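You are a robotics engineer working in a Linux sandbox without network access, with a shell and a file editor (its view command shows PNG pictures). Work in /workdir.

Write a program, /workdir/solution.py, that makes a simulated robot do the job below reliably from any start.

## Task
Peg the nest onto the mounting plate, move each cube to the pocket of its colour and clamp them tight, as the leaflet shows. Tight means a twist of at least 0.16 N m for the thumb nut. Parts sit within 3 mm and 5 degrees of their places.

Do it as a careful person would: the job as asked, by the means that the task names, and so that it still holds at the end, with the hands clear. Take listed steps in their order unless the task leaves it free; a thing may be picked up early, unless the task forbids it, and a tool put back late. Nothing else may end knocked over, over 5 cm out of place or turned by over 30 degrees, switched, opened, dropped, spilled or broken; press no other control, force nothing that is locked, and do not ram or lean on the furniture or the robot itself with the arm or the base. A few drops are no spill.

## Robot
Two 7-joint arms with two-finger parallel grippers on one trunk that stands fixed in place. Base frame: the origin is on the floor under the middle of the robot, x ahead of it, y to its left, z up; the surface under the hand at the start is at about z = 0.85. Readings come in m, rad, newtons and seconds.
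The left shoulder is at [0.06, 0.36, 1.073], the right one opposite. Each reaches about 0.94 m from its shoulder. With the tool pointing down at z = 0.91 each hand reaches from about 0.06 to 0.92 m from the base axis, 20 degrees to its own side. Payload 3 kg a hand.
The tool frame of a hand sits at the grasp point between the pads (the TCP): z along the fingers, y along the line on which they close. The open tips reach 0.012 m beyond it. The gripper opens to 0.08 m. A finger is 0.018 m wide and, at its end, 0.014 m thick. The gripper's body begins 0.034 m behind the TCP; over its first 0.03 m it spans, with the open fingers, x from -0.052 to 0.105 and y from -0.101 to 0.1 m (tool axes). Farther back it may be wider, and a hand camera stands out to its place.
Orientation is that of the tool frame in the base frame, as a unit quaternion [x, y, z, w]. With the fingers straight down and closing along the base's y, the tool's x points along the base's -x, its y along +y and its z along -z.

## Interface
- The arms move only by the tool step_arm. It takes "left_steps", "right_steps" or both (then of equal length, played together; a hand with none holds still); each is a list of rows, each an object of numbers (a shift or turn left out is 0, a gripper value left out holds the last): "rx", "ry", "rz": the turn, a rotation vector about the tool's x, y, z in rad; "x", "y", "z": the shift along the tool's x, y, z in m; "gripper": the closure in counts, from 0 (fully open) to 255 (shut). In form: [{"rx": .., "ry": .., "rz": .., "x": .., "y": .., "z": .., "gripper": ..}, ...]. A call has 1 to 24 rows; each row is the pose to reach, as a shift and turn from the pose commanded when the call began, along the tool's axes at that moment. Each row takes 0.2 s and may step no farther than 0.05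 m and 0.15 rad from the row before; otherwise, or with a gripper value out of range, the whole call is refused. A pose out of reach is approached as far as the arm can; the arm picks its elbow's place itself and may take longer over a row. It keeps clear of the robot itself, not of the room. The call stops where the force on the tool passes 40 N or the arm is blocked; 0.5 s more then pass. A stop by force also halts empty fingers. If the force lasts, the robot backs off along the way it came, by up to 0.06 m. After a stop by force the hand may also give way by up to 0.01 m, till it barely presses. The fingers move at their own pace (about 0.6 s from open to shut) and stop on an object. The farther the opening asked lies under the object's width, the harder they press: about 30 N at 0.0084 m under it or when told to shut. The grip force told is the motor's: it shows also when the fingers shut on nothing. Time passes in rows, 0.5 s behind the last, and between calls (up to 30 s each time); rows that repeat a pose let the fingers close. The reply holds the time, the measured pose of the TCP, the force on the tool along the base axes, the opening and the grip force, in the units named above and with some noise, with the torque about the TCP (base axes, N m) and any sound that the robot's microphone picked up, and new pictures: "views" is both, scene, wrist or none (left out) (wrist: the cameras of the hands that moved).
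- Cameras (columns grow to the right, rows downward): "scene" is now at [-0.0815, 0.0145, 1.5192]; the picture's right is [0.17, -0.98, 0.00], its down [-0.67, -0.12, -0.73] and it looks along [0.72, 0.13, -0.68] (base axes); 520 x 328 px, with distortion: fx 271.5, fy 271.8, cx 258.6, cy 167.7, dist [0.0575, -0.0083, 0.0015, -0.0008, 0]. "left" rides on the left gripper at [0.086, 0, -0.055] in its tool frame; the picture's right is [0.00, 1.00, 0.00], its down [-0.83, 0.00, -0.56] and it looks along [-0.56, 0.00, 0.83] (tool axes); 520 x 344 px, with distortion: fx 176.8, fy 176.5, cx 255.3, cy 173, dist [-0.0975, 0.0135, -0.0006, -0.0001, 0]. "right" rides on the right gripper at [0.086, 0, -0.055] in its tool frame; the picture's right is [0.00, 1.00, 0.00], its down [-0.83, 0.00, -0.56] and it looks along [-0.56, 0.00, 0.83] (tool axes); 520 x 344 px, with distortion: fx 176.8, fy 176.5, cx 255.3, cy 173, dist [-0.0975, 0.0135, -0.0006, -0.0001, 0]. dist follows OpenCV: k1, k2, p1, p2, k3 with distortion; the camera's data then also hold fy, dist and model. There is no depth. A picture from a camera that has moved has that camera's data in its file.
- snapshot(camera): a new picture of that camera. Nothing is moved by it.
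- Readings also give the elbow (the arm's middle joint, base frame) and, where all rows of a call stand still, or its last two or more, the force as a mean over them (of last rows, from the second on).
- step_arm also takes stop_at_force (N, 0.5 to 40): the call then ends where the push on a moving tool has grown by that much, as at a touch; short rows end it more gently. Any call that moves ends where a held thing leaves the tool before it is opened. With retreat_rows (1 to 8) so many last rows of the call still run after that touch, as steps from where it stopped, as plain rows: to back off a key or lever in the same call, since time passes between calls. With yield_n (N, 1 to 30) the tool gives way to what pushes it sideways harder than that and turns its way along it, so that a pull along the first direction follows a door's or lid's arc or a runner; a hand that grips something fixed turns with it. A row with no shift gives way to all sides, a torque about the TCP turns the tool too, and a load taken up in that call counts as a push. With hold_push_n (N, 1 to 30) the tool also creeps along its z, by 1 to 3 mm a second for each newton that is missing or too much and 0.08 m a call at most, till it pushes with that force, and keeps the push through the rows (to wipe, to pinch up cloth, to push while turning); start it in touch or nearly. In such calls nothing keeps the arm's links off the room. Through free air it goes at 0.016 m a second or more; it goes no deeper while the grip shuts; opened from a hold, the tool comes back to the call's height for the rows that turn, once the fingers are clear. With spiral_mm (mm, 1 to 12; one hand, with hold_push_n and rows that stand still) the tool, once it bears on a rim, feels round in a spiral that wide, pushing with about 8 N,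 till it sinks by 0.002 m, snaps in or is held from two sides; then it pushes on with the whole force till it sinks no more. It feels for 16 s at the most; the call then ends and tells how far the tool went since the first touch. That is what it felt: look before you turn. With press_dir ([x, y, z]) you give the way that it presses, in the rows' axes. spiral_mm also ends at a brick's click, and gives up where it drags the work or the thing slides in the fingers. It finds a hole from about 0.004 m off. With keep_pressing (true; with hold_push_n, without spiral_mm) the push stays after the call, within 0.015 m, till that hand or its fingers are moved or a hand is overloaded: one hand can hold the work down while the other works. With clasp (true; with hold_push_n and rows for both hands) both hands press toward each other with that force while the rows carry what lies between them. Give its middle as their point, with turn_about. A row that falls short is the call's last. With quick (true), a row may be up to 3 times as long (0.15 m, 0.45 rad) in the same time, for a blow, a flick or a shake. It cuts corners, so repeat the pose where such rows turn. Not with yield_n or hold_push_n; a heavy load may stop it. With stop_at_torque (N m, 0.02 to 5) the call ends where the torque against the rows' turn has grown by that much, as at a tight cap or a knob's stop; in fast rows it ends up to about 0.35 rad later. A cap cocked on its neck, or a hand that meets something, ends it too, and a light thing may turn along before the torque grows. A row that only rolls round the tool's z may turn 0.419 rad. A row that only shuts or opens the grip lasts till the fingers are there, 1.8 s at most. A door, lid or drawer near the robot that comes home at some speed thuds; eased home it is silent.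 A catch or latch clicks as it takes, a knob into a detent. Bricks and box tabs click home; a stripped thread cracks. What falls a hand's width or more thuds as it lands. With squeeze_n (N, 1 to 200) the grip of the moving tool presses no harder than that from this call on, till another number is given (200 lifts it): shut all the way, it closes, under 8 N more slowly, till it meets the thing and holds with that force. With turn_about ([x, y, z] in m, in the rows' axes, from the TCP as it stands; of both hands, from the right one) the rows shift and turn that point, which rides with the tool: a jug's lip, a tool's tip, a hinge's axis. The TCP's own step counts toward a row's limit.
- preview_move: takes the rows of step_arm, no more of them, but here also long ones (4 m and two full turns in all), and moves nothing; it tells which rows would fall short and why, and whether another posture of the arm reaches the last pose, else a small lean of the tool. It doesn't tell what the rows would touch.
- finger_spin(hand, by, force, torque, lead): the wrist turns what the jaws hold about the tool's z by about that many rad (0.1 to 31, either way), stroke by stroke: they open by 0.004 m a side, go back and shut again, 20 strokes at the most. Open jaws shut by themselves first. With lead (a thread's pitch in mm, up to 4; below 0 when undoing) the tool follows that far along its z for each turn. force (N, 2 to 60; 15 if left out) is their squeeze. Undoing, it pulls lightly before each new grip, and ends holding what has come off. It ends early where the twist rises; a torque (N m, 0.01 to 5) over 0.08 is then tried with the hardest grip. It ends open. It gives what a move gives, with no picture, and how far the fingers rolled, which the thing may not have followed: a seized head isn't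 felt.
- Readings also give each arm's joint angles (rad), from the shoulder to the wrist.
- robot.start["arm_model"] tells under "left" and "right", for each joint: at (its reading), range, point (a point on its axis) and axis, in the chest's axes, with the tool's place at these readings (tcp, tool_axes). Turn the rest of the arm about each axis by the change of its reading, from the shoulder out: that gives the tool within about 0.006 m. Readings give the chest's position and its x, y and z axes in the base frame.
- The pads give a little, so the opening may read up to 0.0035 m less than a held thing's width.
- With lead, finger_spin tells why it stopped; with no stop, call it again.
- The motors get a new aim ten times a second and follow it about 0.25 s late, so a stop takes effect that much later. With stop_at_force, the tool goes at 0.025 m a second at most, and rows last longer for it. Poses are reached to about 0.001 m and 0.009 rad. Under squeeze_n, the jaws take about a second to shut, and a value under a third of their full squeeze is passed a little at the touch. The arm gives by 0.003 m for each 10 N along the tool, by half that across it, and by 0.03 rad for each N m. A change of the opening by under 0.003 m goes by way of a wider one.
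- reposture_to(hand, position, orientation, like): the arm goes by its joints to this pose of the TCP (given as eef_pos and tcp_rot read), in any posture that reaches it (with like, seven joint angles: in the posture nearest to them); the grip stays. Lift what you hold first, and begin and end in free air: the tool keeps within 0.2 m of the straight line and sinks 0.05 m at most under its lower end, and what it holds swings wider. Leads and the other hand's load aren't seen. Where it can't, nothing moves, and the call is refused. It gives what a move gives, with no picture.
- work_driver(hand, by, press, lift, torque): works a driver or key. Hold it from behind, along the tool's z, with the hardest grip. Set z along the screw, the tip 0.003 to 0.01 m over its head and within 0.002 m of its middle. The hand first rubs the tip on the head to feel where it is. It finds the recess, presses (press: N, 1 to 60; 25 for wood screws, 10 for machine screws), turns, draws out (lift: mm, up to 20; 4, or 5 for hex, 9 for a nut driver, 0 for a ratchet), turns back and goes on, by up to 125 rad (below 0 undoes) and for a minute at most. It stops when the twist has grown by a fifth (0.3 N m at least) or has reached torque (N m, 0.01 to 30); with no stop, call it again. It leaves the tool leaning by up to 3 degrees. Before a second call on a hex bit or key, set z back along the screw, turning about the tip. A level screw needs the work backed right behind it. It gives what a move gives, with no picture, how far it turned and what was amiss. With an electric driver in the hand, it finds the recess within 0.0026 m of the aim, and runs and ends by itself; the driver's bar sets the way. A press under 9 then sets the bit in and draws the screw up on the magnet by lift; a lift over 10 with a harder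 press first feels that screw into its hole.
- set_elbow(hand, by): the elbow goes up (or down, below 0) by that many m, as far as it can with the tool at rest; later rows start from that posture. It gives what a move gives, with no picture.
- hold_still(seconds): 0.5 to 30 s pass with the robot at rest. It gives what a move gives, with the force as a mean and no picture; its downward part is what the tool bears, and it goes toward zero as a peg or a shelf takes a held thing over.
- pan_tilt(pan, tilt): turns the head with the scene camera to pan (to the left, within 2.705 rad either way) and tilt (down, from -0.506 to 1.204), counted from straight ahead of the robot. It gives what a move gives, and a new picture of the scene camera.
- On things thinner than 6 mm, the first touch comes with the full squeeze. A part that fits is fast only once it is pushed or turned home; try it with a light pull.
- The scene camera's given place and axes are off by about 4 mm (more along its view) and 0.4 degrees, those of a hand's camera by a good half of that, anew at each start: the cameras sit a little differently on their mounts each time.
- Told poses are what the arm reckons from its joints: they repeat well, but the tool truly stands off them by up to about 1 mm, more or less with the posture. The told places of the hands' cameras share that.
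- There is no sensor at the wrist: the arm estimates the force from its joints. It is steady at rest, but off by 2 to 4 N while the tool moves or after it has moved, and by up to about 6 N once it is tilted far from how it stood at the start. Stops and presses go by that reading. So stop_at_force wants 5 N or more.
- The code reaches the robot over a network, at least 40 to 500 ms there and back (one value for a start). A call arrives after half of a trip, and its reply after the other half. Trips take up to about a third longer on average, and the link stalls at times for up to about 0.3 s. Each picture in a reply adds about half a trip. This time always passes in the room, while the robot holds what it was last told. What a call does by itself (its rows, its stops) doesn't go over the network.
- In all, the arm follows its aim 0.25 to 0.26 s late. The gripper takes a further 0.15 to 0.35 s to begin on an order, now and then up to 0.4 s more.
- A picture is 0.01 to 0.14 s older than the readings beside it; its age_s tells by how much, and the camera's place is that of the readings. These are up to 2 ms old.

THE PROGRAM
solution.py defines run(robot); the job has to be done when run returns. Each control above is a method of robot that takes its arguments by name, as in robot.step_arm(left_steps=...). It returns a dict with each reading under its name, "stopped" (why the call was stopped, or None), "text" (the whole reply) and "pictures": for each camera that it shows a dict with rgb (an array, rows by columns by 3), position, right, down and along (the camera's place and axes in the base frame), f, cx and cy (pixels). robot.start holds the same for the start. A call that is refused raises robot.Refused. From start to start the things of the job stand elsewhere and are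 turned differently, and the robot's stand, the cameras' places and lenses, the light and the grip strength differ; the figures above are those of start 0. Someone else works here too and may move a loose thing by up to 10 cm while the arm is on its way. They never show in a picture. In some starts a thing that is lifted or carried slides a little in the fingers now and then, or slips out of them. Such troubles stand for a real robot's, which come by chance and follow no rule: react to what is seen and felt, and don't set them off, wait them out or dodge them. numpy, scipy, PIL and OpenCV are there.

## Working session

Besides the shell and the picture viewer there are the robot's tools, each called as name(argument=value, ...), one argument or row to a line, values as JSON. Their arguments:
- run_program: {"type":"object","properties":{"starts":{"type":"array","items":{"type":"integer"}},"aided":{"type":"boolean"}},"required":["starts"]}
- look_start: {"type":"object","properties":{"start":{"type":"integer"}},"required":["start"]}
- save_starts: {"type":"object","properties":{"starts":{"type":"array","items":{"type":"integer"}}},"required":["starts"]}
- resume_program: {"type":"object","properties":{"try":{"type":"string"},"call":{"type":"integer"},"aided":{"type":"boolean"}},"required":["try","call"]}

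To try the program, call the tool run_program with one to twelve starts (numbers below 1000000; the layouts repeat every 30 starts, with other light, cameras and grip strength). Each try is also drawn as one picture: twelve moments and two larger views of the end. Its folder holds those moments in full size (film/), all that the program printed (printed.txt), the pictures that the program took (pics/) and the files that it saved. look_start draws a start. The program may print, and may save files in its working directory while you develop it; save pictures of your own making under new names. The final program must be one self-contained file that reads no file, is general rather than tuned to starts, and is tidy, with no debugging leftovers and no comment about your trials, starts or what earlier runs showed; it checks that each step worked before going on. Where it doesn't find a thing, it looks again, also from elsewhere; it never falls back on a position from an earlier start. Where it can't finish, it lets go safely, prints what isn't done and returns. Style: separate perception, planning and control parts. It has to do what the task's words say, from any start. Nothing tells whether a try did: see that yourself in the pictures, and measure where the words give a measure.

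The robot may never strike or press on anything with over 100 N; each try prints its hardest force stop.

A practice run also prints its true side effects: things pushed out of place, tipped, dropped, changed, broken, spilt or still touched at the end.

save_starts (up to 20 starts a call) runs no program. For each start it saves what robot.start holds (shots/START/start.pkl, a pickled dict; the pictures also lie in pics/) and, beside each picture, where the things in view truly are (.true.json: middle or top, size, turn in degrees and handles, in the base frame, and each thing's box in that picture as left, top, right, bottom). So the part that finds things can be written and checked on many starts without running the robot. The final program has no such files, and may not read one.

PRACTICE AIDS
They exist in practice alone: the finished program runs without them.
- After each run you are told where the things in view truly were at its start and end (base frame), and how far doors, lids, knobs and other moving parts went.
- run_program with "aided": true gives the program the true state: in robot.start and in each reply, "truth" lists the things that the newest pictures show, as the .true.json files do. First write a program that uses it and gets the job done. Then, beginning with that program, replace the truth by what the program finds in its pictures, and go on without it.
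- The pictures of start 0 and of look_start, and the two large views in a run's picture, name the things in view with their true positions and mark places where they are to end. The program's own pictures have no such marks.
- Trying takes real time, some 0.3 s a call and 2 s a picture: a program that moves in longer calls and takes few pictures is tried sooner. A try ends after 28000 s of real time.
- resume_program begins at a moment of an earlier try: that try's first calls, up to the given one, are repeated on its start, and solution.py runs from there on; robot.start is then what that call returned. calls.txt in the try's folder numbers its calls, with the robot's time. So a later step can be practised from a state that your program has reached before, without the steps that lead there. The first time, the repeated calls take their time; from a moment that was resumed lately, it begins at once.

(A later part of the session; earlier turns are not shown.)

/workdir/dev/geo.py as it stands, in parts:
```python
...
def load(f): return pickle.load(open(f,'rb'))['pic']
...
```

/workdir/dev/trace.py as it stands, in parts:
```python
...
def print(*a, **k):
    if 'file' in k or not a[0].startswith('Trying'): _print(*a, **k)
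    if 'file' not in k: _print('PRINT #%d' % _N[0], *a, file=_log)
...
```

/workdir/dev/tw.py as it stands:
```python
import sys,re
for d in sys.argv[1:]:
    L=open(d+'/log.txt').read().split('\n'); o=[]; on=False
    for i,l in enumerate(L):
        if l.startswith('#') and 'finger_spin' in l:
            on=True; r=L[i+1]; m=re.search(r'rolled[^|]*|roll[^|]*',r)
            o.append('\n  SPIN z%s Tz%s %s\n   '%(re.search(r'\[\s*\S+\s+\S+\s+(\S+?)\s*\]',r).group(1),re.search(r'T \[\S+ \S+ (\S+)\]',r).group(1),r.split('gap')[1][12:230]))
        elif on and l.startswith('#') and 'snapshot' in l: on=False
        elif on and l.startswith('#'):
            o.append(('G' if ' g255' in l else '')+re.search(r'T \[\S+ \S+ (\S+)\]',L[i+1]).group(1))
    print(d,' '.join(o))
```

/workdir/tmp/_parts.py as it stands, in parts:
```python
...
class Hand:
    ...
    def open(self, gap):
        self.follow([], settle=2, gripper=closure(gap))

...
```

```bash
cd /workdir; cp -r dev/parts tmp/parts_v3; grep -c ^PRINT runs/028_*/log.txt; grep -E '^(PRINT|PICK|LETGO)' runs/028_start118/log.txt | cut -c1-170; for s in 112 116 114 117 105 95 93 102 106 107 110; do echo == $s; grep ^PRINT runs/028_start$s/log.txt | grep -v 'built\|bears' | cut -c1-140; done
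```

```text
runs/028_start102/log.txt:2
runs/028_start105/log.txt:4
runs/028_start106/log.txt:3
runs/028_start107/log.txt:2
runs/028_start110/log.txt:3
runs/028_start112/log.txt:5
runs/028_start114/log.txt:2
runs/028_start116/log.txt:3
runs/028_start117/log.txt:2
runs/028_start118/log.txt:20
runs/028_start93/log.txt:2
runs/028_start95/log.txt:3
PICK nest (0.6680 0.0317 0.8636 y-105.4 t0.0) right lean 0.00 settle [0. 0. 0.] open 0.050 cost 1.4 [0.    0.    0.065]
LETGO nest (0.6154 -0.1509 0.8651 y0.1 t0.0) vs seat [-0.  -0.   0.1]
PICK blue cube (0.6527 -0.2906 0.8498 y83.9 t0.0) right lean 0.00 settle [0. 0. 0.] open 0.080 cost 1.4 [0.    0.    0.046]
LETGO blue cube (0.6522 -0.1150 0.8707 y89.9 t0.2) vs seat [ 0.8  0.5 -0.2]
PICK blue cube (0.8329 -0.3901 0.8495 y-2.4 t0.0) right lean 0.00 settle [0. 0. 0.] open 0.080 cost 1.9 [0.    0.    0.046]
LETGO blue cube (0.5819 -0.1144 0.8707 y0.1 t0.4) vs seat [ 0.9  0.5 -0.1]
PICK red cube (0.5525 -0.5877 0.8500 y4.9 t0.0) right lean 0.00 settle [0. 0. 0.] open 0.080 cost 1.4 [0.    0.    0.046]
LETGO red cube (0.6513 -0.1852 0.8711 y89.9 t0.0) vs seat [-0.   0.2  0.3]
PICK white cube (0.7587 -0.5078 0.8498 y78.9 t0.0) right lean 0.00 settle [0. 0. 0.] open 0.080 cost 1.5 [0.    0.    0.046]
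LETGO white cube (0.5812 -0.1851 0.8716 y-179.6 t0.1) vs seat [ 0.4 -0.3  0.8]
PICK cross clamp (0.6755 0.2159 0.8542 y41.7 t0.0) left lean 0.00 settle [0. 0. 0.] open 0.060 cost 1.9 [0.     0.     0.0225]
LETGO cross clamp (0.6161 -0.1498 0.9212 y45.3 t0.2) vs seat [-0.1 -0.6  0.4]
PICK thumb nut (0.5010 0.2147 0.8494 y-0.3 t0.0) left lean 0.00 settle [0. 0. 0.] open 0.056 cost 1.7 [0.    0.    0.016]
PRINT #139 Trying again: the fingers missed the thumb nut
PRINT #141 Trying again: the thumb nut is not where it was
PICK thumb nut (0.4772 0.2971 0.8449 y-0.0 t0.0) left lean 0.00 settle [0. 0. 0.] open 0.056 cost 2.2 [0.    0.    0.019]
LETGO thumb nut (0.6161 -0.1499 0.9469 y-44.5 t0.4) vs seat [-0.1 -0.2 -2.9]
PICK thumb nut (0.6152 -0.1515 0.9357 y0.3 t0.0) right lean 0.00 settle [0. 0. 0.] open 0.056 cost 1.1 [0.    0.    0.016]
PRINT #170 Trying again: the thumb nut has shifted in the fingers
LETGO thumb nut (0.6161 -0.3316 0.8696 y-17.5 t1.2) vs seat [  -0.1 -181.9  -80.2]
PRINT #180 Trying again: the thumb nut is not where it was
PRINT #190 Trying again: the thumb nut is not where it was
PRINT #210 Trying again: the thumb nut is not where it was
PRINT #232 Trying again: the thumb nut is not where it was
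PRINT #236 Trying again: the thumb nut is not where it was
PRINT #260 Trying again: the thumb nut is not where it was
PRINT #284 Trying again: the thumb nut is not where it was
PRINT #310 Trying again: the thumb nut is not where it was
PRINT #336 Trying again: the thumb nut is not where it was
PRINT #372 Trying again: the thumb nut is not where it was
PRINT #380 Trying again: the thumb nut is not where it was
PRINT #388 Trying again: the thumb nut is not where it was
PRINT #424 Trying again: the thumb nut is not where it was
PRINT #432 Trying again: the thumb nut is not where it was
PRINT #440 Trying again: the thumb nut is not where it was
PRINT #440 Giving up: too many tries
PRINT #442 Not done: the thumb nut is not in place; the thumb nut is not tight.
== 112
PRINT #77 Trying again: the blue cube does not go in
PRINT #172 Trying again: the thumb nut does not lie in the fingers as it should
PRINT #175 Trying again: the thumb nut does not lie in the fingers as it should
== 116
PRINT #91 Trying again: the fingers met something beside the blue cube
== 114
== 117
== 105
== 95
PRINT #40 Trying again: the left hand did not arrive (stopped in row 11 (left hand): the held thing left the tool; the commanded pose is now
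== 93
== 102
== 106
PRINT #40 Trying again: the left hand did not arrive (stopped in row 7 (left hand): the held thing left the tool; the commanded pose is now 
== 107
== 110
```

View /workdir/runs/028_start118/film.png

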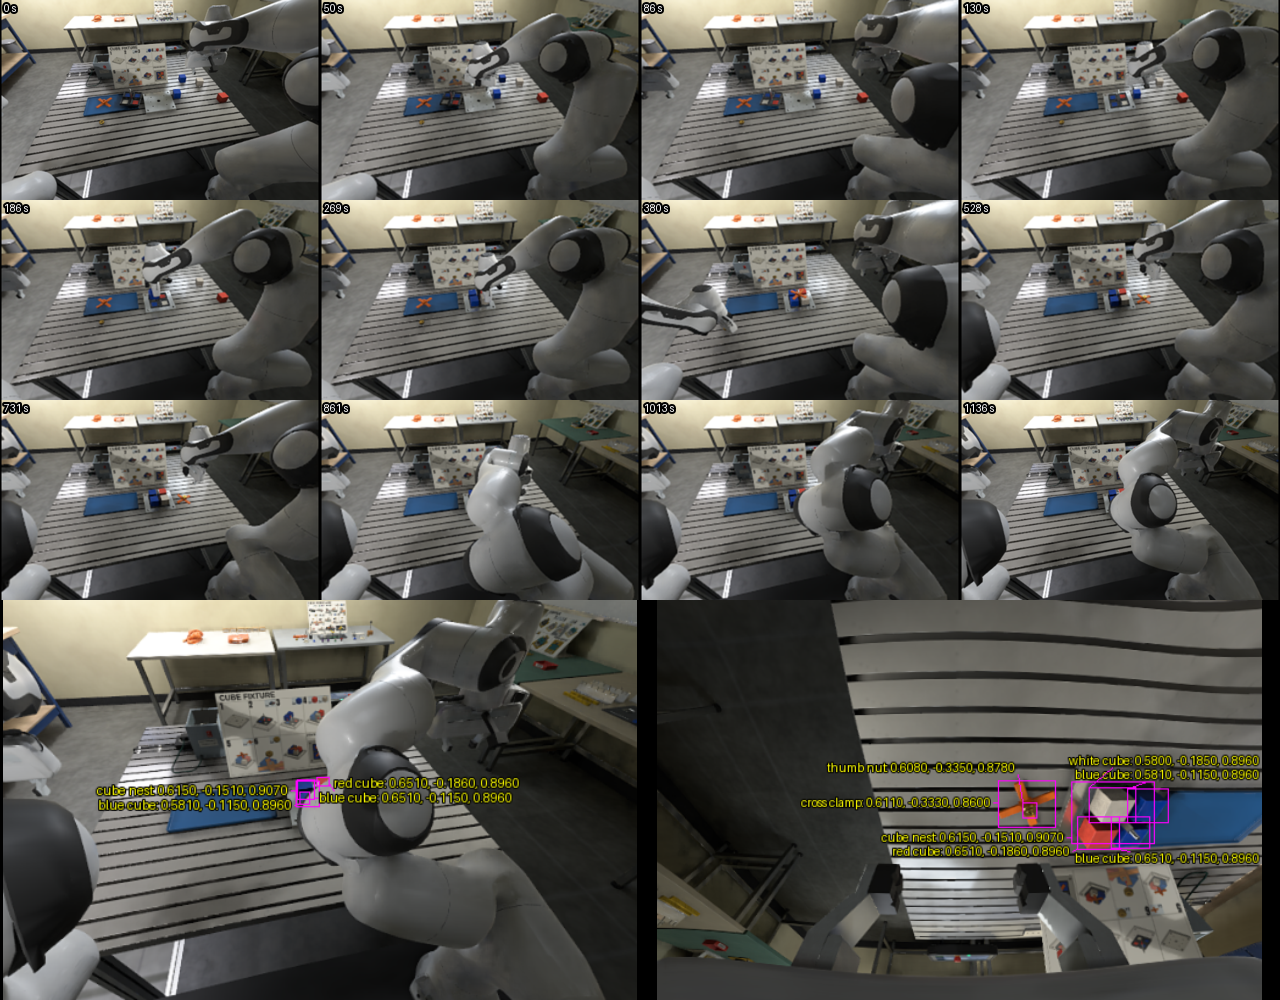

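```bash
cd /workdir && python3 dev/lg.py 028_start118 136 182 | cut -c1-230
```

```text
#136 step L 13r feel t347.2 [0.5001 0.213 0.865 ] F [-1.3 -0.4 0.0] Tz 0.03 gap 0.0555 0.0
#137 step L 1r g255 t349.2 [0.5002 0.2128 0.865 ] F [-1.2 0.5 0.2] Tz 0.0 gap 0.0 26.6
#138 step L 3r g77 t351.4 [0.5002 0.2128 0.865 ] F [-1.2 0.5 0.0] Tz 0.06 gap 0.0559 0.1
#139 step L 7r t353.7 [0.5004 0.2131 0.9373] F [-0.2 0.0 0.2] Tz -0.29 gap 0.0559 0.2
PRINT #139 Trying again: the fingers missed the thumb nut
#140 step L 10r g77 t359.4 [0.4758 0.2218 0.9593] F [-0.4 0.2 -0.5] Tz -0.02 gap 0.0559 0.1
#141 snap L
   fit thumb nut (0.5052 0.2099 0.8492 y-0.2 t25.4) d [ 4.2 -4.8 -0.2] q 0.15/0.00 n104 v1 err [ 31.6 -87.8 -1.6] dyaw 15.8 tt 180
   fit thumb nut (0.4752 0.2963 0.8473 y0.0 t5.4) d [0. 0. 0.] q 0.77/0.87 n111 found v1 err [-1.2 -0.3 -2.7] dyaw 16.0 tt 180
PRINT #141 Trying again: the thumb nut is not where it was
#142 step L 8r g77 t364.1 [0.4581 0.3156 0.958 ] F [-0.7 -0.9 0.6] Tz 0.0 gap 0.0559 0.0
#143 snap L
   fit thumb nut (0.4772 0.2969 0.8446 y-0.0 t4.5) d [ 2. 0.6 -2.7] q 0.84/0.94 n104 v1 err [ 0.7 0.3 -5.4] dyaw 16.0 tt 180
#144 step L 14r g77 t368.7 [0.4821 0.2994 0.9378] F [-1.2 -0.5 -0.1] Tz 0.05 gap 0.0559 0.1
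#145 snap L
   fit thumb nut (0.4777 0.2971 0.8443 y-0.1 t4.5) d [ 0.5 0.1 -0.3] q 0.74/0.94 n122 v1 err [ 1.1 0.6 -5.7] dyaw 15.9 tt 180
   fit thumb nut (0.4772 0.2971 0.8449 y-0.0 t4.4) d [-0.5 -0. 0.6] q 0.78/0.93 n228 any multi v2 err [ 0.7 0.4 -5.2] dyaw 16.0 tt 180
   fit thumb nut (0.4773 0.2971 0.8449 y-0.0 t4.4) d [ 0. 0.1 -0. ] q 0.74/0.94 n124 inplace v1 err [ 0.7 0.5 -5.2] dyaw 16.0 tt 180
PICK thumb nut (0.4772 0.2971 0.8449 y-0.0 t0.0) left lean 0.00 settle [0. 0. 0.] open 0.056 cost 2.2 [0.    0.    0.019]
#146 step L 12r g77 t374.3 [0.4766 0.2957 0.9358] F [-0.8 0.9 0.9] Tz -0.05 gap 0.0559 0.1
#147 step L 5r t376.3 [0.4761 0.2963 0.9089] F [-0.6 0.3 0.3] Tz 0.22 gap 0.0559 0.0
#148 step L 13r feel t379.8 [0.4761 0.2957 0.8639] F [-1.0 0.4 0.4] Tz 0.24 gap 0.0559 0.0
#149 step L 1r g255 t381.9 [0.4761 0.2957 0.8639] F [-0.7 0.4 0.5] Tz 0.27 gap 0.027 33.6
#150 step L 22r t387.4 [ 0.6173 -0.1503 1.0162] F [-1.7 0.5 0.0] Tz -0.16 gap 0.027 33.6
#151 snap L
   fit thumb nut (0.6183 -0.1493 0.9975 y-44.5 t1.6) d [ 0.1 -0.3 0.3] q 0.63/1.00 n146 inhand multi v1 err [ 1.3 0.5 -4.5] dyaw 16.5 tt 180
   fit cross clamp (0.6162 -0.1497 0.9208 y45.6 t0.0) d [-0. -0.5 0. ] q 0.71/0.93 n341 inplace v1 err [ 1.2 0.3 -0.2] dyaw -0.4 tt 0
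#152 step L 6r t392.1 [ 0.615 -0.1507 0.9809] F [-1.5 0.5 -0.8] Tz -0.15 gap 0.027 34.1
#153 step L 11r feel t395.2 [ 0.6152 -0.1504 0.9656] F [-0.7 0.1 0.0] Tz 0.0 gap 0.027 34.4
LETGO thumb nut (0.6161 -0.1499 0.9469 y-44.5 t0.4) vs seat [-0.1 -0.2 -2.9]
#154 step L 3r g150 t397.2 [ 0.6152 -0.1505 0.9658] F [-0.7 0.0 0.2] Tz 0.03 gap 0.0329 0.1
#155 step L 7r t399.6 [ 0.6148 -0.1497 1.0377] F [-1.4 0.7 0.0] Tz -0.08 gap 0.0329 0.1
#156 snap L
   fit thumb nut (0.6166 -0.1497 0.9498 y-44.4 t0.1) d [0.4 0. 0. ] q 0.38/0.49 n129 seated v1 err [1.6 1.3 8.8] dyaw 16.6 tt 180
#157 step L 21r t405.7 [0.4563 0.4493 1.1454] F [-0.7 -2.0 -1.2] Tz -0.03 gap 0.0329 0.0
#158 step L 4r t407.4 [0.4497 0.4776 1.1509] F [-1.8 0.0 0.4] Tz -0.08 gap 0.0329 0.0
#159 step R 14r g0 t411.3 [ 0.5835 -0.2243 1.0442] F [-1.1 -0.9 1.1] Tz 0.01 gap 0.08 0.1
#160 snap R
   nofind thumb nut
   nofind thumb nut
   nofind thumb nut
   nofind thumb nut
   nofind thumb nut
   fit thumb nut (0.6150 -0.1552 0.9401 y0.0 t5.8) d [0. 0. 0.] q 0.75/0.84 n94 found v1 err [-0.6 -3.7 -0.9] dyaw -29.0 tt 180
   fit thumb nut (0.6130 -0.1658 0.9494 y0.0 t11.9) d [0. 0. 0.] q 0.65/0.82 n99 found v1 err [ -3.2 -13.7 8.2] dyaw -29.0 tt 180
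#161 step R 9r g77 t417.8 [ 0.6254 -0.1799 1.0507] F [-0.5 -0.3 0.1] Tz 0.01 gap 0.056 0.0
#162 snap R
   fit thumb nut (0.6173 -0.1539 0.9387 y0.1 t5.9) d [ 2.3 1.3 -1.4] q 0.89/0.84 n107 v1 err [ 1.9 -2.2 -2.3] dyaw -28.9 tt 180
#163 step R 13r g77 t422.1 [ 0.6081 -0.1495 1.0276] F [0.4 0.2 1.0] Tz 0.07 gap 0.056 0.1
#164 snap R
   fit thumb nut (0.6143 -0.1525 0.9373 y0.3 t4.4) d [-3. 1.5 -1.4] q 0.77/0.80 n127 v1 err [-0.4 -0.9 -3.7] dyaw -28.7 tt 180
   fit thumb nut (0.6152 -0.1515 0.9357 y0.3 t3.6) d [ 0.9 0.9 -1.6] q 0.79/0.85 n225 any multi v2 err [ 0.6 -0.2 -5.3] dyaw -28.7 tt 180
   fit thumb nut (0.6151 -0.1514 0.9357 y0.3 t3.6) d [-0.1 0.1 0. ] q 0.78/0.83 n126 inplace v1 err [ 0.5 -0.1 -5.3] dyaw -28.7 tt 180
PICK thumb nut (0.6152 -0.1515 0.9357 y0.3 t0.0) right lean 0.00 settle [0. 0. 0.] open 0.056 cost 1.1 [0.    0.    0.016]
#165 step R 4r g77 t429.3 [ 0.6152 -0.1513 1.0239] F [0.4 -0.6 0.8] Tz 0.0 gap 0.056 0.1
#166 step R 5r t431.2 [ 0.6156 -0.1514 0.9964] F [-0.3 -0.4 1.0] Tz 0.04 gap 0.056 0.0
#167 step R 12r feel t434.6 [ 0.6146 -0.1516 0.9521] F [0.6 0.4 0.4] Tz -0.04 gap 0.056 0.0
#168 step R 1r g255 t436.6 [ 0.6147 -0.1517 0.9521] F [0.6 -0.2 0.5] Tz 0.0 gap 0.0276 34.3
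#169 step R 6r t438.9 [ 0.6154 -0.1502 1.0141] F [0.3 -0.2 0.6] Tz -0.18 gap 0.0276 34.4
#170 snap R
   fit thumb nut (0.6194 -0.1464 0.9997 y0.4 t13.9) d [3.5 3.6 2. ] q 0.51/1.00 n152 inhand multi v1 err [ 4.8 4.9 -3.5] dyaw -28.6 tt 180
   fit cross clamp (0.6154 -0.1499 0.9207 y45.6 t0.0) d [-0.8 -0.3 -0. ] q 0.07/0.51 n308 inplace v1 err [ -0.6 -0.9 -62.3] dyaw 0.6 tt 0
PRINT #170 Trying again: the thumb nut has shifted in the fingers
#171 step R 4r t443.1 [ 0.6153 -0.1502 1.0141] F [0.4 -0.2 1.1] Tz -0.15 gap 0.0276 34.2
#172 step R 12r t446.6 [ 0.607 -0.3343 0.8928] F [-0.3 -0.9 1.5] Tz 0.06 gap 0.0276 34.1
#173 snap R
   fit thumb nut (0.6148 -0.3304 0.8803 y-17.3 t3.7) d [-0. 0. 0.2] q 0.48/1.00 n153 inhand multi v1 err [ 7.3 2.8 -1.7] dyaw -28.3 tt 167
#174 step R 5r feel t449.9 [ 0.6078 -0.3356 0.8817] F [-0.4 -1.9 2.1] Tz 0.1 gap 0.0276 34.4 stopped in row 5 (right hand): TOUCH; the commanded pose now lies on the row's line as far along
LETGO thumb nut (0.6161 -0.3316 0.8696 y-17.5 t1.2) vs seat [  -0.1 -181.9  -80.2]
#175 step R 3r g77 t452.0 [ 0.6077 -0.3357 0.8816] F [0.4 -1.0 0.6] Tz 0.03 gap 0.0555 0.0
#176 step R 7r t454.3 [ 0.6067 -0.3353 0.9534] F [-0.2 -1.4 1.9] Tz -0.02 gap 0.0555 0.1
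#177 step R 9r g77 t458.1 [ 0.5908 -0.3336 0.9806] F [0.0 -1.0 1.1] Tz -0.13 gap 0.0555 0.0
#178 snap R
   fit thumb nut (0.6112 -0.3291 0.8696 y-17.5 t13.0) d [-5. 2.4 -0. ] q 0.30/0.35 n109 v1 err [ 5. 5.6 -0.6] dyaw -27.5 tt 180
   fit thumb nut (0.6194 -0.3334 0.8497 y0.0 t16.3) d [0. 0. 0.] q 0.39/0.94 n98 found v1 err [ 13.3 0.5 -20.6] dyaw -10.0 tt 180
#179 step R 9r g77 t461.7 [ 0.6156 -0.3315 0.9575] F [0.2 -0.4 -0.5] Tz -0.01 gap 0.0555 0.1
#180 snap R
   fit thumb nut (0.6206 -0.3219 0.8486 y2.8 t37.8) d [ 1.2 11.6 -1. ] q 0.31/0.56 n114 v1 err [ 15.2 9. -23. ] dyaw -7.2 tt 180
   nofind thumb nut
   fit thumb nut (0.6114 -0.3328 0.8605 y0.2 t19.6) d [-8. 0.7 10.8] q 0.37/0.83 n231 any multi v2 err [ 5.7 0.8 -10. ] dyaw -9.8 tt 180
   ...4 fits, best: thumb nut (0.6168 -0.3312 0.8544 y0.3 t7.3) d [-2.6 2.2 4.8] q 0.39/0.62 n120 any multi v1 err [ 9.5 3. -15.6] dyaw -9.7 tt 180
PRINT #180 Trying again: the thumb nut is not where it was
#181 step R 7r g0 t467.0 [ 0.5653 -0.3952 1.0433] F [0.4 0.1 0.7] Tz -0.1 gap 0.08 0.0
#182 snap R
   fit thumb nut (0.6149 -0.3248 0.8498 y0.0 t1.0) d [0. 0. 0.] q 0.45/0.92 n71 found v1 err [ 7. 10.2 -20.2] dyaw -10.0 tt 180
   nofind thumb nut
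   nofind thumb nut
   nofind thumb nut
   nofind thumb nut
   nofind thumb nut
   nofind thumb nut
```

```bash
cd /workdir && python3 dev/tw.py runs/028_start{105,110,95,106,102,116}; python3 dev/lg.py 028_start112 70 84 | cut -c1-220;  python3 dev/lg.py 028_start112 164 184 | cut -c1-220
```

```text
runs/028_start105 
  SPIN z0.9614 Tz0.03 fingers rolled: 19.199 | strokes: 7
    
  SPIN z0.959 Tz0.01 fingers rolled: 15.533 | strokes: 6
    
  SPIN z0.9586 Tz0.07 fingers rolled: 2.74 | strokes: 3 | stopped: the twist at the wrist rose to the torque asked for
    -0.02 0.08 0.04 0.06 0.07 0.06 0.03 0.07 G0.06 0.24 0.17 0.07 0.08 0.0 -0.12 0.15 0.27 0.45 0.39 0.38 0.29 0.31 0.21 0.22 0.19 0.08 -0.04 0.37 0.48 0.33 0.4 0.26 0.22 0.16 0.08 0.01 -0.02 0.18 0.36 0.36 0.3 0.03 -0.02 -0.06 
  SPIN z0.9578 Tz-0.02 fingers rolled: 0.297 | strokes: 2 | stopped: the twist at the wrist rose to the torque asked for
    -0.07 -0.08 -0.03 -0.02 -0.03 -0.01 -0.02 G-0.04 0.22 0.18 0.18 0.14 0.07 0.05 0.01 0.17 0.35 0.37 0.35 0.19 0.19 0.19 0.13 0.03 -0.08 -0.14 0.24 0.35 0.27 0.26 0.14 0.13 0.06 0.03 -0.03 -0.15 0.07 0.24 0.27 0.2 -0.03 -0.01 0.08 
  SPIN z0.9571 Tz-0.06 fingers rolled: 0.314 | strokes: 2 | stopped: the twist at the wrist rose to the torque asked for
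    -0.07 -0.06 -0.05 -0.04 -0.05 -0.09 -0.04 G-0.05 0.29 0.14 0.12 0.01 -0.03 -0.02 -0.15 -0.02 0.36 0.28 0.12 0.15 0.16 0.11 0.11 0.06 0.0 -0.08 0.28 0.35 0.26 0.21 0.17 0.07 0.09 0.03 -0.03 -0.14 0.01 0.31 0.28 0.24 -0.07 -0.11 0.01
runs/028_start110 
  SPIN z0.9598 Tz-0.19 fingers rolled: 19.024 | strokes: 7
    
  SPIN z0.9578 Tz-0.02 fingers rolled: 15.533 | strokes: 6
    
  SPIN z0.9565 Tz-0.12 fingers rolled: 3.648 | strokes: 4 | stopped: the twist at the wrist rose to the torque asked for
    -0.22 -0.14 -0.12 -0.13 -0.14 -0.17 -0.09 G-0.23 0.18 0.24 0.1 0.12 0.06 0.02 -0.14 -0.17 0.13 0.48 0.26 0.28 0.21 0.12 0.18 0.07 0.04 -0.12 -0.05 0.32 0.51 0.23 0.29 0.04 0.19 0.05 0.06 -0.05 -0.28 0.13 0.44 0.38 -0.05 -0.12 -0.2 
  SPIN z0.9569 Tz-0.13 fingers rolled: 0.035 | strokes: 2 | stopped: the twist at the wrist rose to the torque asked for
    -0.21 -0.07 -0.2 -0.01 -0.1 -0.06 -0.15 G-0.06 0.08 0.11 -0.08 -0.06 0.24 0.34 0.23 0.33 0.2 0.15 0.07 0.14 0.07 -0.08 -0.04 0.32 0.4 0.27 0.23 0.22 0.07 0.15 -0.05 -0.1 -0.1 0.28 0.44 0.26 0.25 -0.22 -0.24 -0.16
runs/028_start95 
  SPIN z0.9624 Tz0.22 fingers rolled: 19.199 | strokes: 7
    
  SPIN z0.9594 Tz0.12 fingers rolled: 15.708 | strokes: 6
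    
  SPIN z0.9589 Tz0.08 fingers rolled: 3.211 | strokes: 4 | stopped: the twist at the wrist rose to the torque asked for
    0.09 0.06 0.01 0.12 0.13 0.12 0.18 G0.19 0.67 0.69 0.41 0.46 0.24 0.38 0.26 0.27 0.23 0.09 0.5 0.63 0.45 0.36 0.41 0.31 0.37 0.19 0.13 0.12 0.26 0.57 0.53 0.49 0.13 0.08 0.12
runs/028_start106 
  SPIN z0.9612 Tz-0.08 fingers rolled: 18.151 | strokes: 7
    
  SPIN z0.9587 Tz-0.06 fingers rolled: 15.708 | strokes: 6
    
  SPIN z0.9577 Tz-0.06 fingers rolled: 4.468 | strokes: 4 | stopped: the twist at the wrist rose to the torque asked for
    -0.1 -0.16 -0.03 -0.12 -0.14 -0.13 -0.12 G-0.1 0.32 0.22 0.08 -0.01 -0.15 -0.07 0.37 0.59 0.46 0.57 0.48 0.24 0.21 0.04 -0.04 -0.11 0.11 0.55 0.68 0.45 0.38 0.4 0.26 0.14 0.12 -0.07 -0.04 0.3 0.61 0.48 0.34 0.3 -0.17 0.01 -0.09
runs/028_start102 
  SPIN z0.9609 Tz-0.01 fingers rolled: 17.628 | strokes: 7
    
  SPIN z0.9578 Tz0.02 fingers rolled: 15.882 | strokes: 6
    
  SPIN z0.9573 Tz0.05 fingers rolled: 4.468 | strokes: 4 | stopped: the twist at the wrist rose to the torque asked for
    -0.04 -0.05 0.05 0.09 0.09 0.07 0.14 G0.25 0.65 0.6 0.38 0.42 0.37 0.19 0.05 0.1 0.25 0.47 0.59 0.52 0.53 0.41 0.37 0.19 0.23 0.11 0.09 0.46 0.73 0.63 0.62 0.44 0.07 0.18 0.02
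runs/028_start116 
  SPIN z0.961 Tz0.17 fingers rolled: 19.199 | strokes: 7
    
  SPIN z0.9588 Tz0.21 fingers rolled: 15.533 | strokes: 6
    
  SPIN z0.9585 Tz0.08 fingers rolled: 3.456 | strokes: 4 | stopped: the twist at the wrist rose to the torque asked for
    0.13 0.18 0.14 0.25 0.19 0.13 0.07 G0.15 0.24 0.06 0.13 0.51 0.49 0.41 0.37 0.33 0.34 0.21 0.2 0.15 0.1 0.25 0.29 0.35 0.25 0.11 0.24 0.3 0.26 0.17 0.13 0.15 0.36 0.48 0.37 0.17 0.21 0.2
#70 step R 13r feel t152.2 [ 0.7851 -0.3996 0.895 ] F [1.3 0.0 0.5] Tz 0.11 gap 0.08 0.0
#71 step R 1r g255 t154.0 [ 0.7851 -0.3997 0.8952] F [1.4 -0.1 0.7] Tz 0.1 gap 0.0492 41.6
#72 step R 24r t159.6 [ 0.701 -0.0649 0.9643] F [1.2 0.1 0.0] Tz 0.19 gap 0.049 41.3
#73 snap R
   fit blue cube (0.7004 -0.0643 0.9125 y90.0 t0.6) d [-0.3 0.4 -6.6] q 0.79/1.00 n151 inhand multi v1 err [-0.5 0.9 0.5] dyaw 0.0 tt 0
   fit nest (0.6649 -0.1001 0.8649 y0.3 t0.0) d [-0. 0.4 -0.1] q 0.83/1.00 n286 inplace v1 err [-0.1 0.9 0.4] dyaw 0.3 tt 0
#74 step R 6r t161.8 [ 0.7003 -0.0654 0.9354] F [0.4 0.1 1.3] Tz 0.0 gap 0.0488 39.7
#75 step R 11r feel t164.3 [ 0.7003 -0.0646 0.9291] F [0.0 0.2 1.5] Tz 0.04 gap 0.0488 40.0 stopped in row 9 (right hand): TOUCH; the commanded pose now lies on the row's line as far along 
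#76 step R 5r spiral t181.4 [ 0.6977 -0.0639 0.9294] F [6.8 -10.0 9.7] Tz -0.21 gap 0.0488 39.9 the right tool went since the first touch: [-0.0027 0.0014 -0.0001]
#77 step R 8r t183.6 [ 0.6937 -0.0581 0.9653] F [1.0 1.0 0.5] Tz -0.07 gap 0.0488 39.5
PRINT #77 Trying again: the blue cube does not go in
#78 step R 4r t185.1 [ 0.6937 -0.0581 0.9653] F [0.8 0.9 0.7] Tz -0.07 gap 0.0488 39.6
#79 step R 10r t187.8 [ 0.7005 -0.0654 0.9709] F [0.5 -0.1 0.6] Tz 0.03 gap 0.0488 39.7
#80 snap R
   fit blue cube (0.7005 -0.0683 0.9134 y90.8 t4.3) d [ 0.4 -3.8 -5.7] q 0.82/1.00 n155 inhand multi v1 err [-0.6 1.6 0.3] dyaw 0.8 tt 4
   fit nest (0.6647 -0.1003 0.8648 y0.7 t0.0) d [-0.3 -0.2 -0.1] q 0.83/1.00 n274 inplace v1 err [-0.4 1.7 0.3] dyaw 0.7 tt 0
#81 step R 6r t190.0 [ 0.6997 -0.0658 0.942 ] F [0.7 -0.2 1.2] Tz 0.1 gap 0.0488 39.6
#82 step R 12r feel t193.1 [ 0.7004 -0.0652 0.9286] F [-0.5 -1.8 6.8] Tz 0.21 gap 0.0488 39.9
LETGO blue cube (0.6997 -0.0642 0.8710 y90.8 t0.5) vs seat [0.  0.2 0.2]
#83 step R 3r g77 t195.2 [ 0.7004 -0.0651 0.9287] F [0.5 -0.6 0.1] Tz 0.14 gap 0.0559 0.2
#84 step R 7r t197.2 [ 0.6999 -0.0655 0.9964] F [0.6 -0.3 0.5] Tz 0.03 gap 0.0559 0.2
#164 snap L
   fit thumb nut (0.6785 0.0201 0.8489 y0.1 t18.7) d [ 0.4 -1.4 -0.5] q 0.80/1.00 n101 v1 err [ 0. 0.6 -0.5] dyaw 17.1 tt 17
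#165 step L 11r g115 t373.1 [0.6767 0.0206 0.9372] F [0.2 1.0 -0.1] Tz 0.04 gap 0.0444 0.1
#166 snap L
   fit thumb nut (0.6781 0.0206 0.8486 y-0.0 t15.7) d [-0.5 0.6 -0.3] q 0.87/1.00 n125 v1 err [-0. 1. -0.7] dyaw 17.0 tt 17
   fit thumb nut (0.6782 0.0202 0.8484 y0.1 t16.4) d [ 0.1 -0.5 -0.3] q 0.84/1.00 n226 any multi v2 err [ 0. 0.7 -1. ] dyaw 17.1 tt 17
   fit thumb nut (0.6782 0.0202 0.8484 y0.1 t16.4) d [ 0. 0. -0.] q 0.87/1.00 n123 inplace v1 err [ 0. 0.7 -1. ] dyaw 17.1 tt 17
PICK thumb nut (0.6782 0.0202 0.8484 y0.1 t16.4) left lean 0.29 settle [0.06 0.28 0.  ] open 0.044 cost 12.0 [ 0.0017 -0.0004  0.0158]
#167 step L 4r g115 t376.2 [0.6761 0.0187 0.9364] F [0.3 0.5 1.4] Tz 0.02 gap 0.0444 0.1
#168 step L 5r t377.8 [0.6755 0.0189 0.9084] F [0.5 -0.1 -0.2] Tz 0.2 gap 0.0444 0.0
#169 step L 12r feel t380.9 [0.6756 0.0191 0.8645] F [0.7 -0.1 1.1] Tz 0.08 gap 0.0444 0.1
#170 step L 1r g255 t382.1 [0.6756 0.0191 0.8645] F [0.1 0.0 1.0] Tz 0.05 gap 0.0276 41.7
#171 step L 11r t385.1 [ 0.6663 -0.0999 1.0145] F [0.3 0.4 0.2] Tz 0.03 gap 0.0276 42.2
#172 snap L
   fit thumb nut (0.6658 -0.1001 0.9993 y23.0 t3.8) d [-0.2 -2. 1.3] q 0.45/1.00 n143 inhand multi v1 err [-1.4 -0.6 -0.8] dyaw 18.0 tt 18
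PRINT #172 Trying again: the thumb nut does not lie in the fingers as it should
#173 step L 4r t388.6 [ 0.6663 -0.0999 1.0144] F [1.1 0.1 0.2] Tz 0.04 gap 0.0276 42.0
#174 step L 4r t390.1 [ 0.666 -0.1011 1.0142] F [0.8 0.4 0.3] Tz 0.07 gap 0.0276 41.8
#175 snap L
   fit thumb nut (0.6657 -0.1013 0.9995 y22.8 t5.4) d [-0. -2. 1.8] q 0.42/1.00 n142 inhand multi v1 err [-1.5 -0.6 0.4] dyaw 17.8 tt 18
PRINT #175 Trying again: the thumb nut does not lie in the fingers as it should
#176 step L 4r t393.3 [ 0.666 -0.1011 1.0143] F [0.8 0.5 0.5] Tz 0.07 gap 0.0276 41.7
#177 step L 13r t396.7 [0.5747 0.0772 0.8968] F [0.5 0.3 -0.3] Tz -0.02 gap 0.0276 42.3
#178 snap L
   fit thumb nut (0.5749 0.0768 0.8812 y31.8 t4.3) d [ 0.3 -2.3 1. ] q 0.43/1.00 n144 inhand multi v1 err [-0.4 -0.7 -0.8] dyaw 17.8 tt 19
#179 step L 5r feel t400.3 [0.5747 0.0777 0.8735] F [1.0 -0.4 0.4] Tz 0.03 gap 0.0276 41.5
#180 step L 10r feel t403.1 [0.5751 0.0779 0.865 ] F [0.4 1.5 2.4] Tz 0.06 gap 0.0276 41.8 stopped in row 10 (left hand): TOUCH; the commanded pose now lies on the row's line as far along as
LETGO thumb nut (0.5750 0.0797 0.8485 y31.3 t0.2) vs seat [ -90.6  178.5 -101.3]
#181 step L 3r g77 t404.7 [0.5751 0.0779 0.865 ] F [0.9 0.7 1.8] Tz 0.04 gap 0.0557 0.0
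#182 step L 7r t406.8 [0.5745 0.0782 0.9368] F [1.1 -0.5 0.0] Tz -0.06 gap 0.0557 0.0
#183 step L 19r t414.9 [0.4498 0.478 1.1503] F [0.8 -1.2 0.4] Tz 0.07 gap 0.0557 0.0
#184 step R 23r g77 t420.3 [0.5736 0.054 0.9589] F [1.2 -0.4 1.1] Tz -0.06 gap 0.0561 0.2
```

```bash
cd /workdir && cat > tmp/nt.py <<'E'
import sys,glob,pickle
d=sys.argv[1]; name=sys.argv[2] if len(sys.argv)>2 else 'thumb nut'
prev=None
for f in sorted(glob.glob(d+'/*.pkl')):
    r=pickle.load(open(f,'rb'))
    for t in r['truth']:
        if t['name']==name:
            s=(tuple(round(c,3) for c in t['centre']),t['yaw'],t['tilt'])
            if s!=prev: print(f[-7:],s, r['last'].get('time_s')); prev=s
E
python3 tmp/nt.py runs/028_start118 | head -12; python3 dev/lg.py 028_start118 126 137 | cut -c1-200; ls runs/028_start118/pics | head -100 | tr '\n' ' '
```

```text
003.pkl ((0.5, 0.214, 0.858), -161.0, 0) 4.8
141.pkl ((0.477, 0.297, 0.858), -106.0, 180) 359.4
151.pkl ((0.617, -0.15, 1.01), -151.0, 180) 387.4
156.pkl ((0.615, -0.151, 0.949), -151.0, 180) 399.6
170.pkl ((0.616, -0.15, 1.011), -151.0, 180) 438.9
173.pkl ((0.608, -0.333, 0.89), -169.0, 167) 446.6
178.pkl ((0.608, -0.335, 0.878), -170.0, 180) 458.1
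#126 step L 7r feel t320.5 [ 0.6154 -0.1507 0.9433] F [-2.3 -2.4 5.7] Tz -0.07 gap 0.0276 34.2
LETGO cross clamp (0.6161 -0.1498 0.9212 y45.3 t0.2) vs seat [-0.1 -0.6  0.4]
#127 step L 3r g147 t322.8 [ 0.6154 -0.1507 0.9433] F [-1.1 0.1 0.0] Tz -0.03 gap 0.0334 0.0
#128 step L 7r t325.2 [ 0.6154 -0.1499 1.0122] F [-1.7 0.0 0.3] Tz 0.03 gap 0.0334 0.0
#129 snap L
   fit cross clamp (0.6159 -0.1498 0.9208 y45.8 t0.2) d [-0.3 -0.6 0. ] q 0.61/0.98 n304 seated v1 err [ 0.9 0.2 -0.2] dyaw -0.2 tt 0
#130 step L 17r g77 t333.6 [0.4775 0.2226 0.9617] F [-0.1 -0.9 0.1] Tz 0.0 gap 0.0555 0.1
#131 snap L
   fit thumb nut (0.5013 0.2151 0.8495 y-0.2 t2.2) d [-0.6 0.2 -1. ] q 0.97/1.00 n106 v1 err [ 1.1 0.9 -0.5] dyaw -19.2 tt 0
#132 step L 10r g77 t337.4 [0.4959 0.2125 0.9384] F [-1.4 0.1 0.5] Tz -0.1 gap 0.0555 0.0
#133 snap L
   fit thumb nut (0.5008 0.2144 0.8493 y-0.3 t2.0) d [-0.5 -0.7 -0.2] q 0.96/0.99 n129 v1 err [ 1.1 0.5 -0.7] dyaw -19.3 tt 0
   fit thumb nut (0.5010 0.2147 0.8494 y-0.3 t0.7) d [0.2 0.3 0.1] q 0.98/0.99 n234 any multi v2 err [ 1.1 0.6 -0.6] dyaw -19.3 tt 0
   fit thumb nut (0.5010 0.2146 0.8494 y-0.3 t0.7) d [ 0. -0. -0.] q 0.97/0.99 n128 inplace v1 err [ 1.1 0.6 -0.6] dyaw -19.3 tt 0
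PICK thumb nut (0.5010 0.2147 0.8494 y-0.3 t0.0) left lean 0.00 settle [0. 0. 0.] open 0.056 cost 1.7 [0.    0.    0.016]
#134 step L 4r g77 t341.8 [0.5 0.2129 0.9375] F [-1.1 -0.4 -0.5] Tz -0.11 gap 0.0555 0.0
#135 step L 5r t343.7 [0.4995 0.2129 0.9108] F [-1.2 0.9 0.4] Tz 0.04 gap 0.0555 0.1
#136 step L 13r feel t347.2 [0.5001 0.213 0.865 ] F [-1.3 -0.4 0.0] Tz 0.03 gap 0.0555 0.0
#137 step L 1r g255 t349.2 [0.5002 0.2128 0.865 ] F [-1.2 0.5 0.2] Tz 0.0 gap 0.0 26.6
000_left.json 000_left.png 000_right.json 000_right.png 000_scene.json 000_scene.png 003_left.json 003_left.png 006_right.json 006_right.png 009_left.json 009_left.png 013_right.json 013_right.png 016_right.json 016_right.png 018_right.json 018_right.png 021_right.json 021_right.png 023_right.json 023_right.png 026_right.json 026_right.png 032_left.json 032_left.png 035_left.json 035_left.png 037_left.json 037_left.png 040_left.json 040_left.png 042_left.json 042_left.png 049_right.json 049_right.png 051_right.json 051_right.png 060_right.json 060_right.png 066_right.json 066_right.png 069_right.json 069_right.png 071_right.json 071_right.png 079_right.json 079_right.png 085_right.json 085_right.png 088_right.json 088_right.png 090_right.json 090_right.png 099_right.json 099_right.png 105_right.json 105_right.png 107_right.json 107_right.png 110_right.json 110_right.png 118_right.json 118_right.png 124_right.json 124_right.png 126_right.json 126_right.png 128_right.json 128_right.png 136_right.json 136_right.png 142_right.json 142_right.png 146_left.json 146_left.png 148_left.json 148_left.png 155_left.json 155_left.png 162_left.json 162_left.png 164_left.json 164_left.png 166_left.json 166_left.png 175_left.json 175_left.png 178_left.json 178_left.png 180_left.json 180_left.png 187_left.json 187_left.png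 192_left.json 192_left.png 197_right.json 197_right.png 199_right.json 199_right.png 
```

```bash
cd /workdir && ls shots | tr '\n' ' '; python3 - <<'E'
import json,glob,collections
for d in sorted(glob.glob('shots/*'),key=lambda s:int(s.split('/')[1])):
    seen={}
    for f in glob.glob(d+'/pics/*.true.json'):
        j=json.load(open(f)); j=j if isinstance(j,list) else j.get('things',j)
        for t in j:
            if t['name'] in('thumb nut','cross clamp','cube nest'): seen[t['name']]=(t.get('tilt'),[round(c,3) for c in t['centre']])
    print(d,seen)
E
```

```text
0 1 10 11 12 13 14 15 16 17 18 19 2 20 21 22 23 24 25 26 27 28 29 3 4 5 6 7 8 9 shots/0 {'cube nest': (2, [0.546, 0.229, 0.903]), 'cross clamp': (0, [0.715, 0.46, 0.864]), 'thumb nut': (0, [0.606, 0.356, 0.858])}
shots/1 {'cube nest': (1, [0.65, 0.217, 0.906]), 'cross clamp': (0, [0.675, 0.415, 0.864]), 'thumb nut': (0, [0.534, 0.542, 0.858])}
shots/2 {'cube nest': (0, [0.776, 0.297, 0.906]), 'cross clamp': (0, [0.725, 0.465, 0.864]), 'thumb nut': (0, [0.584, 0.389, 0.858])}
shots/3 {'cube nest': (0, [0.55, 0.183, 0.901]), 'cross clamp': (0, [0.725, 0.315, 0.864]), 'thumb nut': (0, [0.581, 0.341, 0.858])}
shots/4 {'cube nest': (0, [0.621, 0.237, 0.906]), 'cross clamp': (0, [0.675, 0.415, 0.864]), 'thumb nut': (0, [0.804, 0.386, 0.858])}
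shots/5 {'cube nest': (0, [0.66, 0.273, 0.905]), 'cross clamp': (0, [0.675, 0.415, 0.864]), 'thumb nut': (0, [0.643, 0.174, 0.858])}
shots/6 {'cube nest': (0, [0.609, 0.235, 0.906]), 'cross clamp': (0, [0.656, 0.476, 0.864]), 'thumb nut': (0, [0.81, 0.39, 0.858])}
shots/7 {'cube nest': (0, [0.541, -0.006, 0.906]), 'cross clamp': (0, [0.607, 0.379, 0.86]), 'thumb nut': (0, [0.526, 0.193, 0.858])}
shots/8 {'cube nest': (4, [0.567, 0.13, 0.905]), 'cross clamp': (0, [0.675, 0.315, 0.864]), 'thumb nut': (0, [0.515, 0.258, 0.858])}
shots/9 {'cube nest': (0, [0.725, 0.167, 0.906]), 'cross clamp': (0, [0.675, 0.365, 0.864]), 'thumb nut': (0, [0.541, 0.223, 0.858])}
shots/10 {'cube nest': (0, [0.659, 0.239, 0.905]), 'cross clamp': (0, [0.673, 0.381, 0.864]), 'thumb nut': (0, [0.536, 0.398, 0.858])}
shots/11 {'cube nest': (0, [0.71, 0.123, 0.905]), 'cross clamp': (0, [0.734, 0.288, 0.864]), 'thumb nut': (0, [0.559, 0.238, 0.858])}
shots/12 {'cube nest': (0, [0.66, 0.173, 0.905]), 'cross clamp': (0, [0.675, 0.315, 0.864]), 'thumb nut': (0, [0.544, 0.165, 0.858])}
shots/13 {'cube nest': (0, [0.715, 0.225, 0.906]), 'cross clamp': (0, [0.675, 0.415, 0.864]), 'thumb nut': (0, [0.606, 0.556, 0.858])}
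shots/14 {'cube nest': (1, [0.788, 0.209, 0.906]), 'cross clamp': (0, [0.775, 0.415, 0.864]), 'thumb nut': (0, [0.657, 0.475, 0.858])}
shots/15 {'cube nest': (1, [0.639, 0.272, 0.906]), 'cross clamp': (0, [0.704, 0.491, 0.864]), 'thumb nut': (0, [0.834, 0.299, 0.858])}
shots/16 {'cube nest': (0, [0.66, 0.173, 0.905]), 'cross clamp': (0, [0.675, 0.315, 0.864]), 'thumb nut': (0, [0.561, 0.435, 0.858])}
shots/17 {'cube nest': (0, [0.61, 0.052, 0.906]), 'cross clamp': (0, [0.688, 0.311, 0.864]), 'thumb nut': (0, [0.559, 0.194, 0.858])}
shots/18 {'cube nest': (1, [0.599, 0.174, 0.906]), 'cross clamp': (0, [0.675, 0.365, 0.864]), 'thumb nut': (0, [0.527, 0.35, 0.858])}
shots/19 {'cube nest': (1, [0.806, 0.117, 0.906]), 'cross clamp': (0, [0.775, 0.315, 0.864]), 'thumb nut': (17, [0.674, 0.52, 0.857])}
shots/20 {'cube nest': (0, [0.611, 0.209, 0.906]), 'cross clamp': (0, [0.675, 0.415, 0.864]), 'thumb nut': (0, [0.456, 0.389, 0.858])}
shots/21 {'cube nest': (0, [0.59, 0.161, 0.906]), 'cross clamp': (0, [0.675, 0.365, 0.864]), 'thumb nut': (0, [0.641, 0.523, 0.858])}
shots/22 {'cube nest': (0, [0.71, 0.123, 0.905]), 'cross clamp': (0, [0.731, 0.296, 0.864]), 'thumb nut': (17, [0.676, 0.02, 0.857])}
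shots/23 {'cube nest': (0, [0.734, 0.121, 0.906]), 'cross clamp': (0, [0.691, 0.331, 0.864]), 'thumb nut': (0, [0.605, 0.147, 0.858])}
shots/24 {'cube nest': (0, [0.798, 0.213, 0.906]), 'cross clamp': (0, [0.759, 0.393, 0.864]), 'thumb nut': (18, [0.524, 0.357, 0.857])}
shots/25 {'cube nest': (5, [0.556, 0.119, 0.905]), 'cross clamp': (0, [0.703, 0.324, 0.864]), 'thumb nut': (0, [0.741, 0.435, 0.862])}
shots/26 {'cube nest': (1, [0.72, 0.272, 0.906]), 'cross clamp': (0, [0.725, 0.465, 0.864]), 'thumb nut': (0, [0.559, 0.257, 0.858])}
shots/27 {'cube nest': (5, [0.508, 0.068, 0.905]), 'cross clamp': (0, [0.675, 0.315, 0.864]), 'thumb nut': (17, [0.524, 0.333, 0.857])}
shots/28 {'cube nest': (0, [0.667, 0.031, 0.906]), 'cross clamp': (0, [0.675, 0.215, 0.864]), 'thumb nut': (0, [0.5, 0.214, 0.858])}
shots/29 {'cube nest': (0, [0.774, 0.183, 0.906]), 'cross clamp': (0, [0.725, 0.365, 0.864]), 'thumb nut': (0, [0.562, 0.174, 0.858])}
```

```bash
cd /workdir && cat dev/t_lib.py; python3 - <<'E'
import pickle,cv2,numpy as np
ims=[]
for n in ['131','133','141','143','145','151','156','162','164','178']:
    r=pickle.load(open(f'runs/028_start118/{n}.pkl','rb'))
    t=[t for t in r['truth'] if t['name']=='thumb nut'][0]
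    im=np.asarray(r['pic']['rgb']); p=r['pic']
    R=np.column_stack([p['right'],p['down'],p['along']]); l=(np.array(t['centre'])-p['position'])@R
    u,v=int(l[0]/l[2]*p['f']+p['cx']),int(l[1]/l[2]*p['f']+p['cy'])
    im=cv2.copyMakeBorder(im,50,50,50,50,0)[v+50-40:v+50+40,u+50-40:u+50+40]
    ims.append(cv2.resize(im,(280,280),interpolation=cv2.INTER_CUBIC)[...,::-1])
cv2.imwrite('tmp/a.png',np.vstack([np.hstack(ims[:5]),np.hstack(ims[5:])]))
E
```

```text
import glob,pickle,time,sys,os
_src=''.join(open(f).read() for f in sorted(glob.glob('/workdir/dev/parts/*.py')))
open('/workdir/tmp/_parts.py','w').write(_src)
sys.path.insert(0,'/workdir/tmp')
from _parts import *
import _parts as M
np.set_printoptions(precision=2, suppress=True, linewidth=170)
def loadv(f,corr=np.zeros(6)):
    d=pickle.load(open(f,'rb'));p=d['pic'];L=d['last'];hand=[]
    for h in('left','right'):
        T=frame(L[h+'_eef_pos'],Rotation.from_quat(L[h+'_tcp_rot']).as_matrix())
        if np.linalg.norm(T[:3,3]-p['position'])<0.12:
            hand=placed(finger_solids(L[h+'_finger_gap'])+HAND_BODY[:1],T); tool=T
    v=View(p,corr,np.zeros(3),hand); v.truth=d['truth']; v.last=L
    if hand: v.tool=tool
    return v
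def draw(view,matches,sc=3,crop=True,others=()):
    im=cv2.resize((np.clip(view.image[...,::-1]*0.6,0,1)**0.85*255).astype(np.uint8),None,fx=sc,fy=sc,interpolation=cv2.INTER_CUBIC)
    allp=[]
    for m in matches:
        s=observe(view,m.part,m.pose,1.5,others)
        if not len(s[0]): continue
        e=edge_errors(view,m.pose,s); px=view.project(transform(m.pose,s[0])); allp.append(px)
        for p,w,er in zip(px,s[3],e):
            q=((p+0.5)*sc-0.5)*16
            cv2.circle(im,(int(q[0]),int(q[1])),20,(0,255,0) if w>0.5 and abs(er)<0.7 else (255,0,255),-1,cv2.LINE_AA,4)
    if crop and allp:
        a=np.vstack(allp);c=(a.min(0)+a.max(0))/2*sc;h=int(crop)//2 if crop is not True else 150
        im=cv2.getRectSubPix(im,(2*h,2*h),(float(c[0]),float(c[1])))
    return im
def sheet(ims,cols,out='/workdir/tmp/a.png'):
    H=max(i.shape[0] for i in ims);W=max(i.shape[1] for i in ims)
    ims=[cv2.copyMakeBorder(i,0,H-i.shape[0],0,W-i.shape[1],0) for i in ims]
    while len(ims)%cols: ims.append(np.zeros_like(ims[0]))
    cv2.imwrite(out,np.vstack([np.hstack(ims[i:i+cols]) for i in range(0,len(ims),cols)]))
def label(im,t): cv2.putText(im,t,(3,14),0,0.45,(0,255,255),1,cv2.LINE_AA); return im
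NAMES={'cube nest':NEST,'cross clamp':CLAMP,'thumb nut':NUT,'blue cube':CUBES['blue'],'red cube':CUBES['red'],'white cube':CUBES['white']}
def truepose(t):
    part=NAMES[t['name']]
    dz={NEST:0.0505-0.008,CLAMP:0.01,NUT:0.008}.get(part,0.025)
    return upright(t['centre'][0],t['centre'][1],t['centre'][2]-dz,math.radians(t['yaw']+(90 if part is NEST else 0)))
def err(m,t):
    T=truepose(t); mid={NEST:0.0425,CLAMP:0.01,NUT:0.008}.get(m.part,0.025)
    return np.r_[(transform(m.pose,[0,0,mid])-t['centre'])*1000,math.degrees(wrap(yaw_of(m.pose)-yaw_of(T),m.part.period)) if m.part is not NUT else 0,math.degrees(tilt_of(m.pose))-t['tilt']]
```

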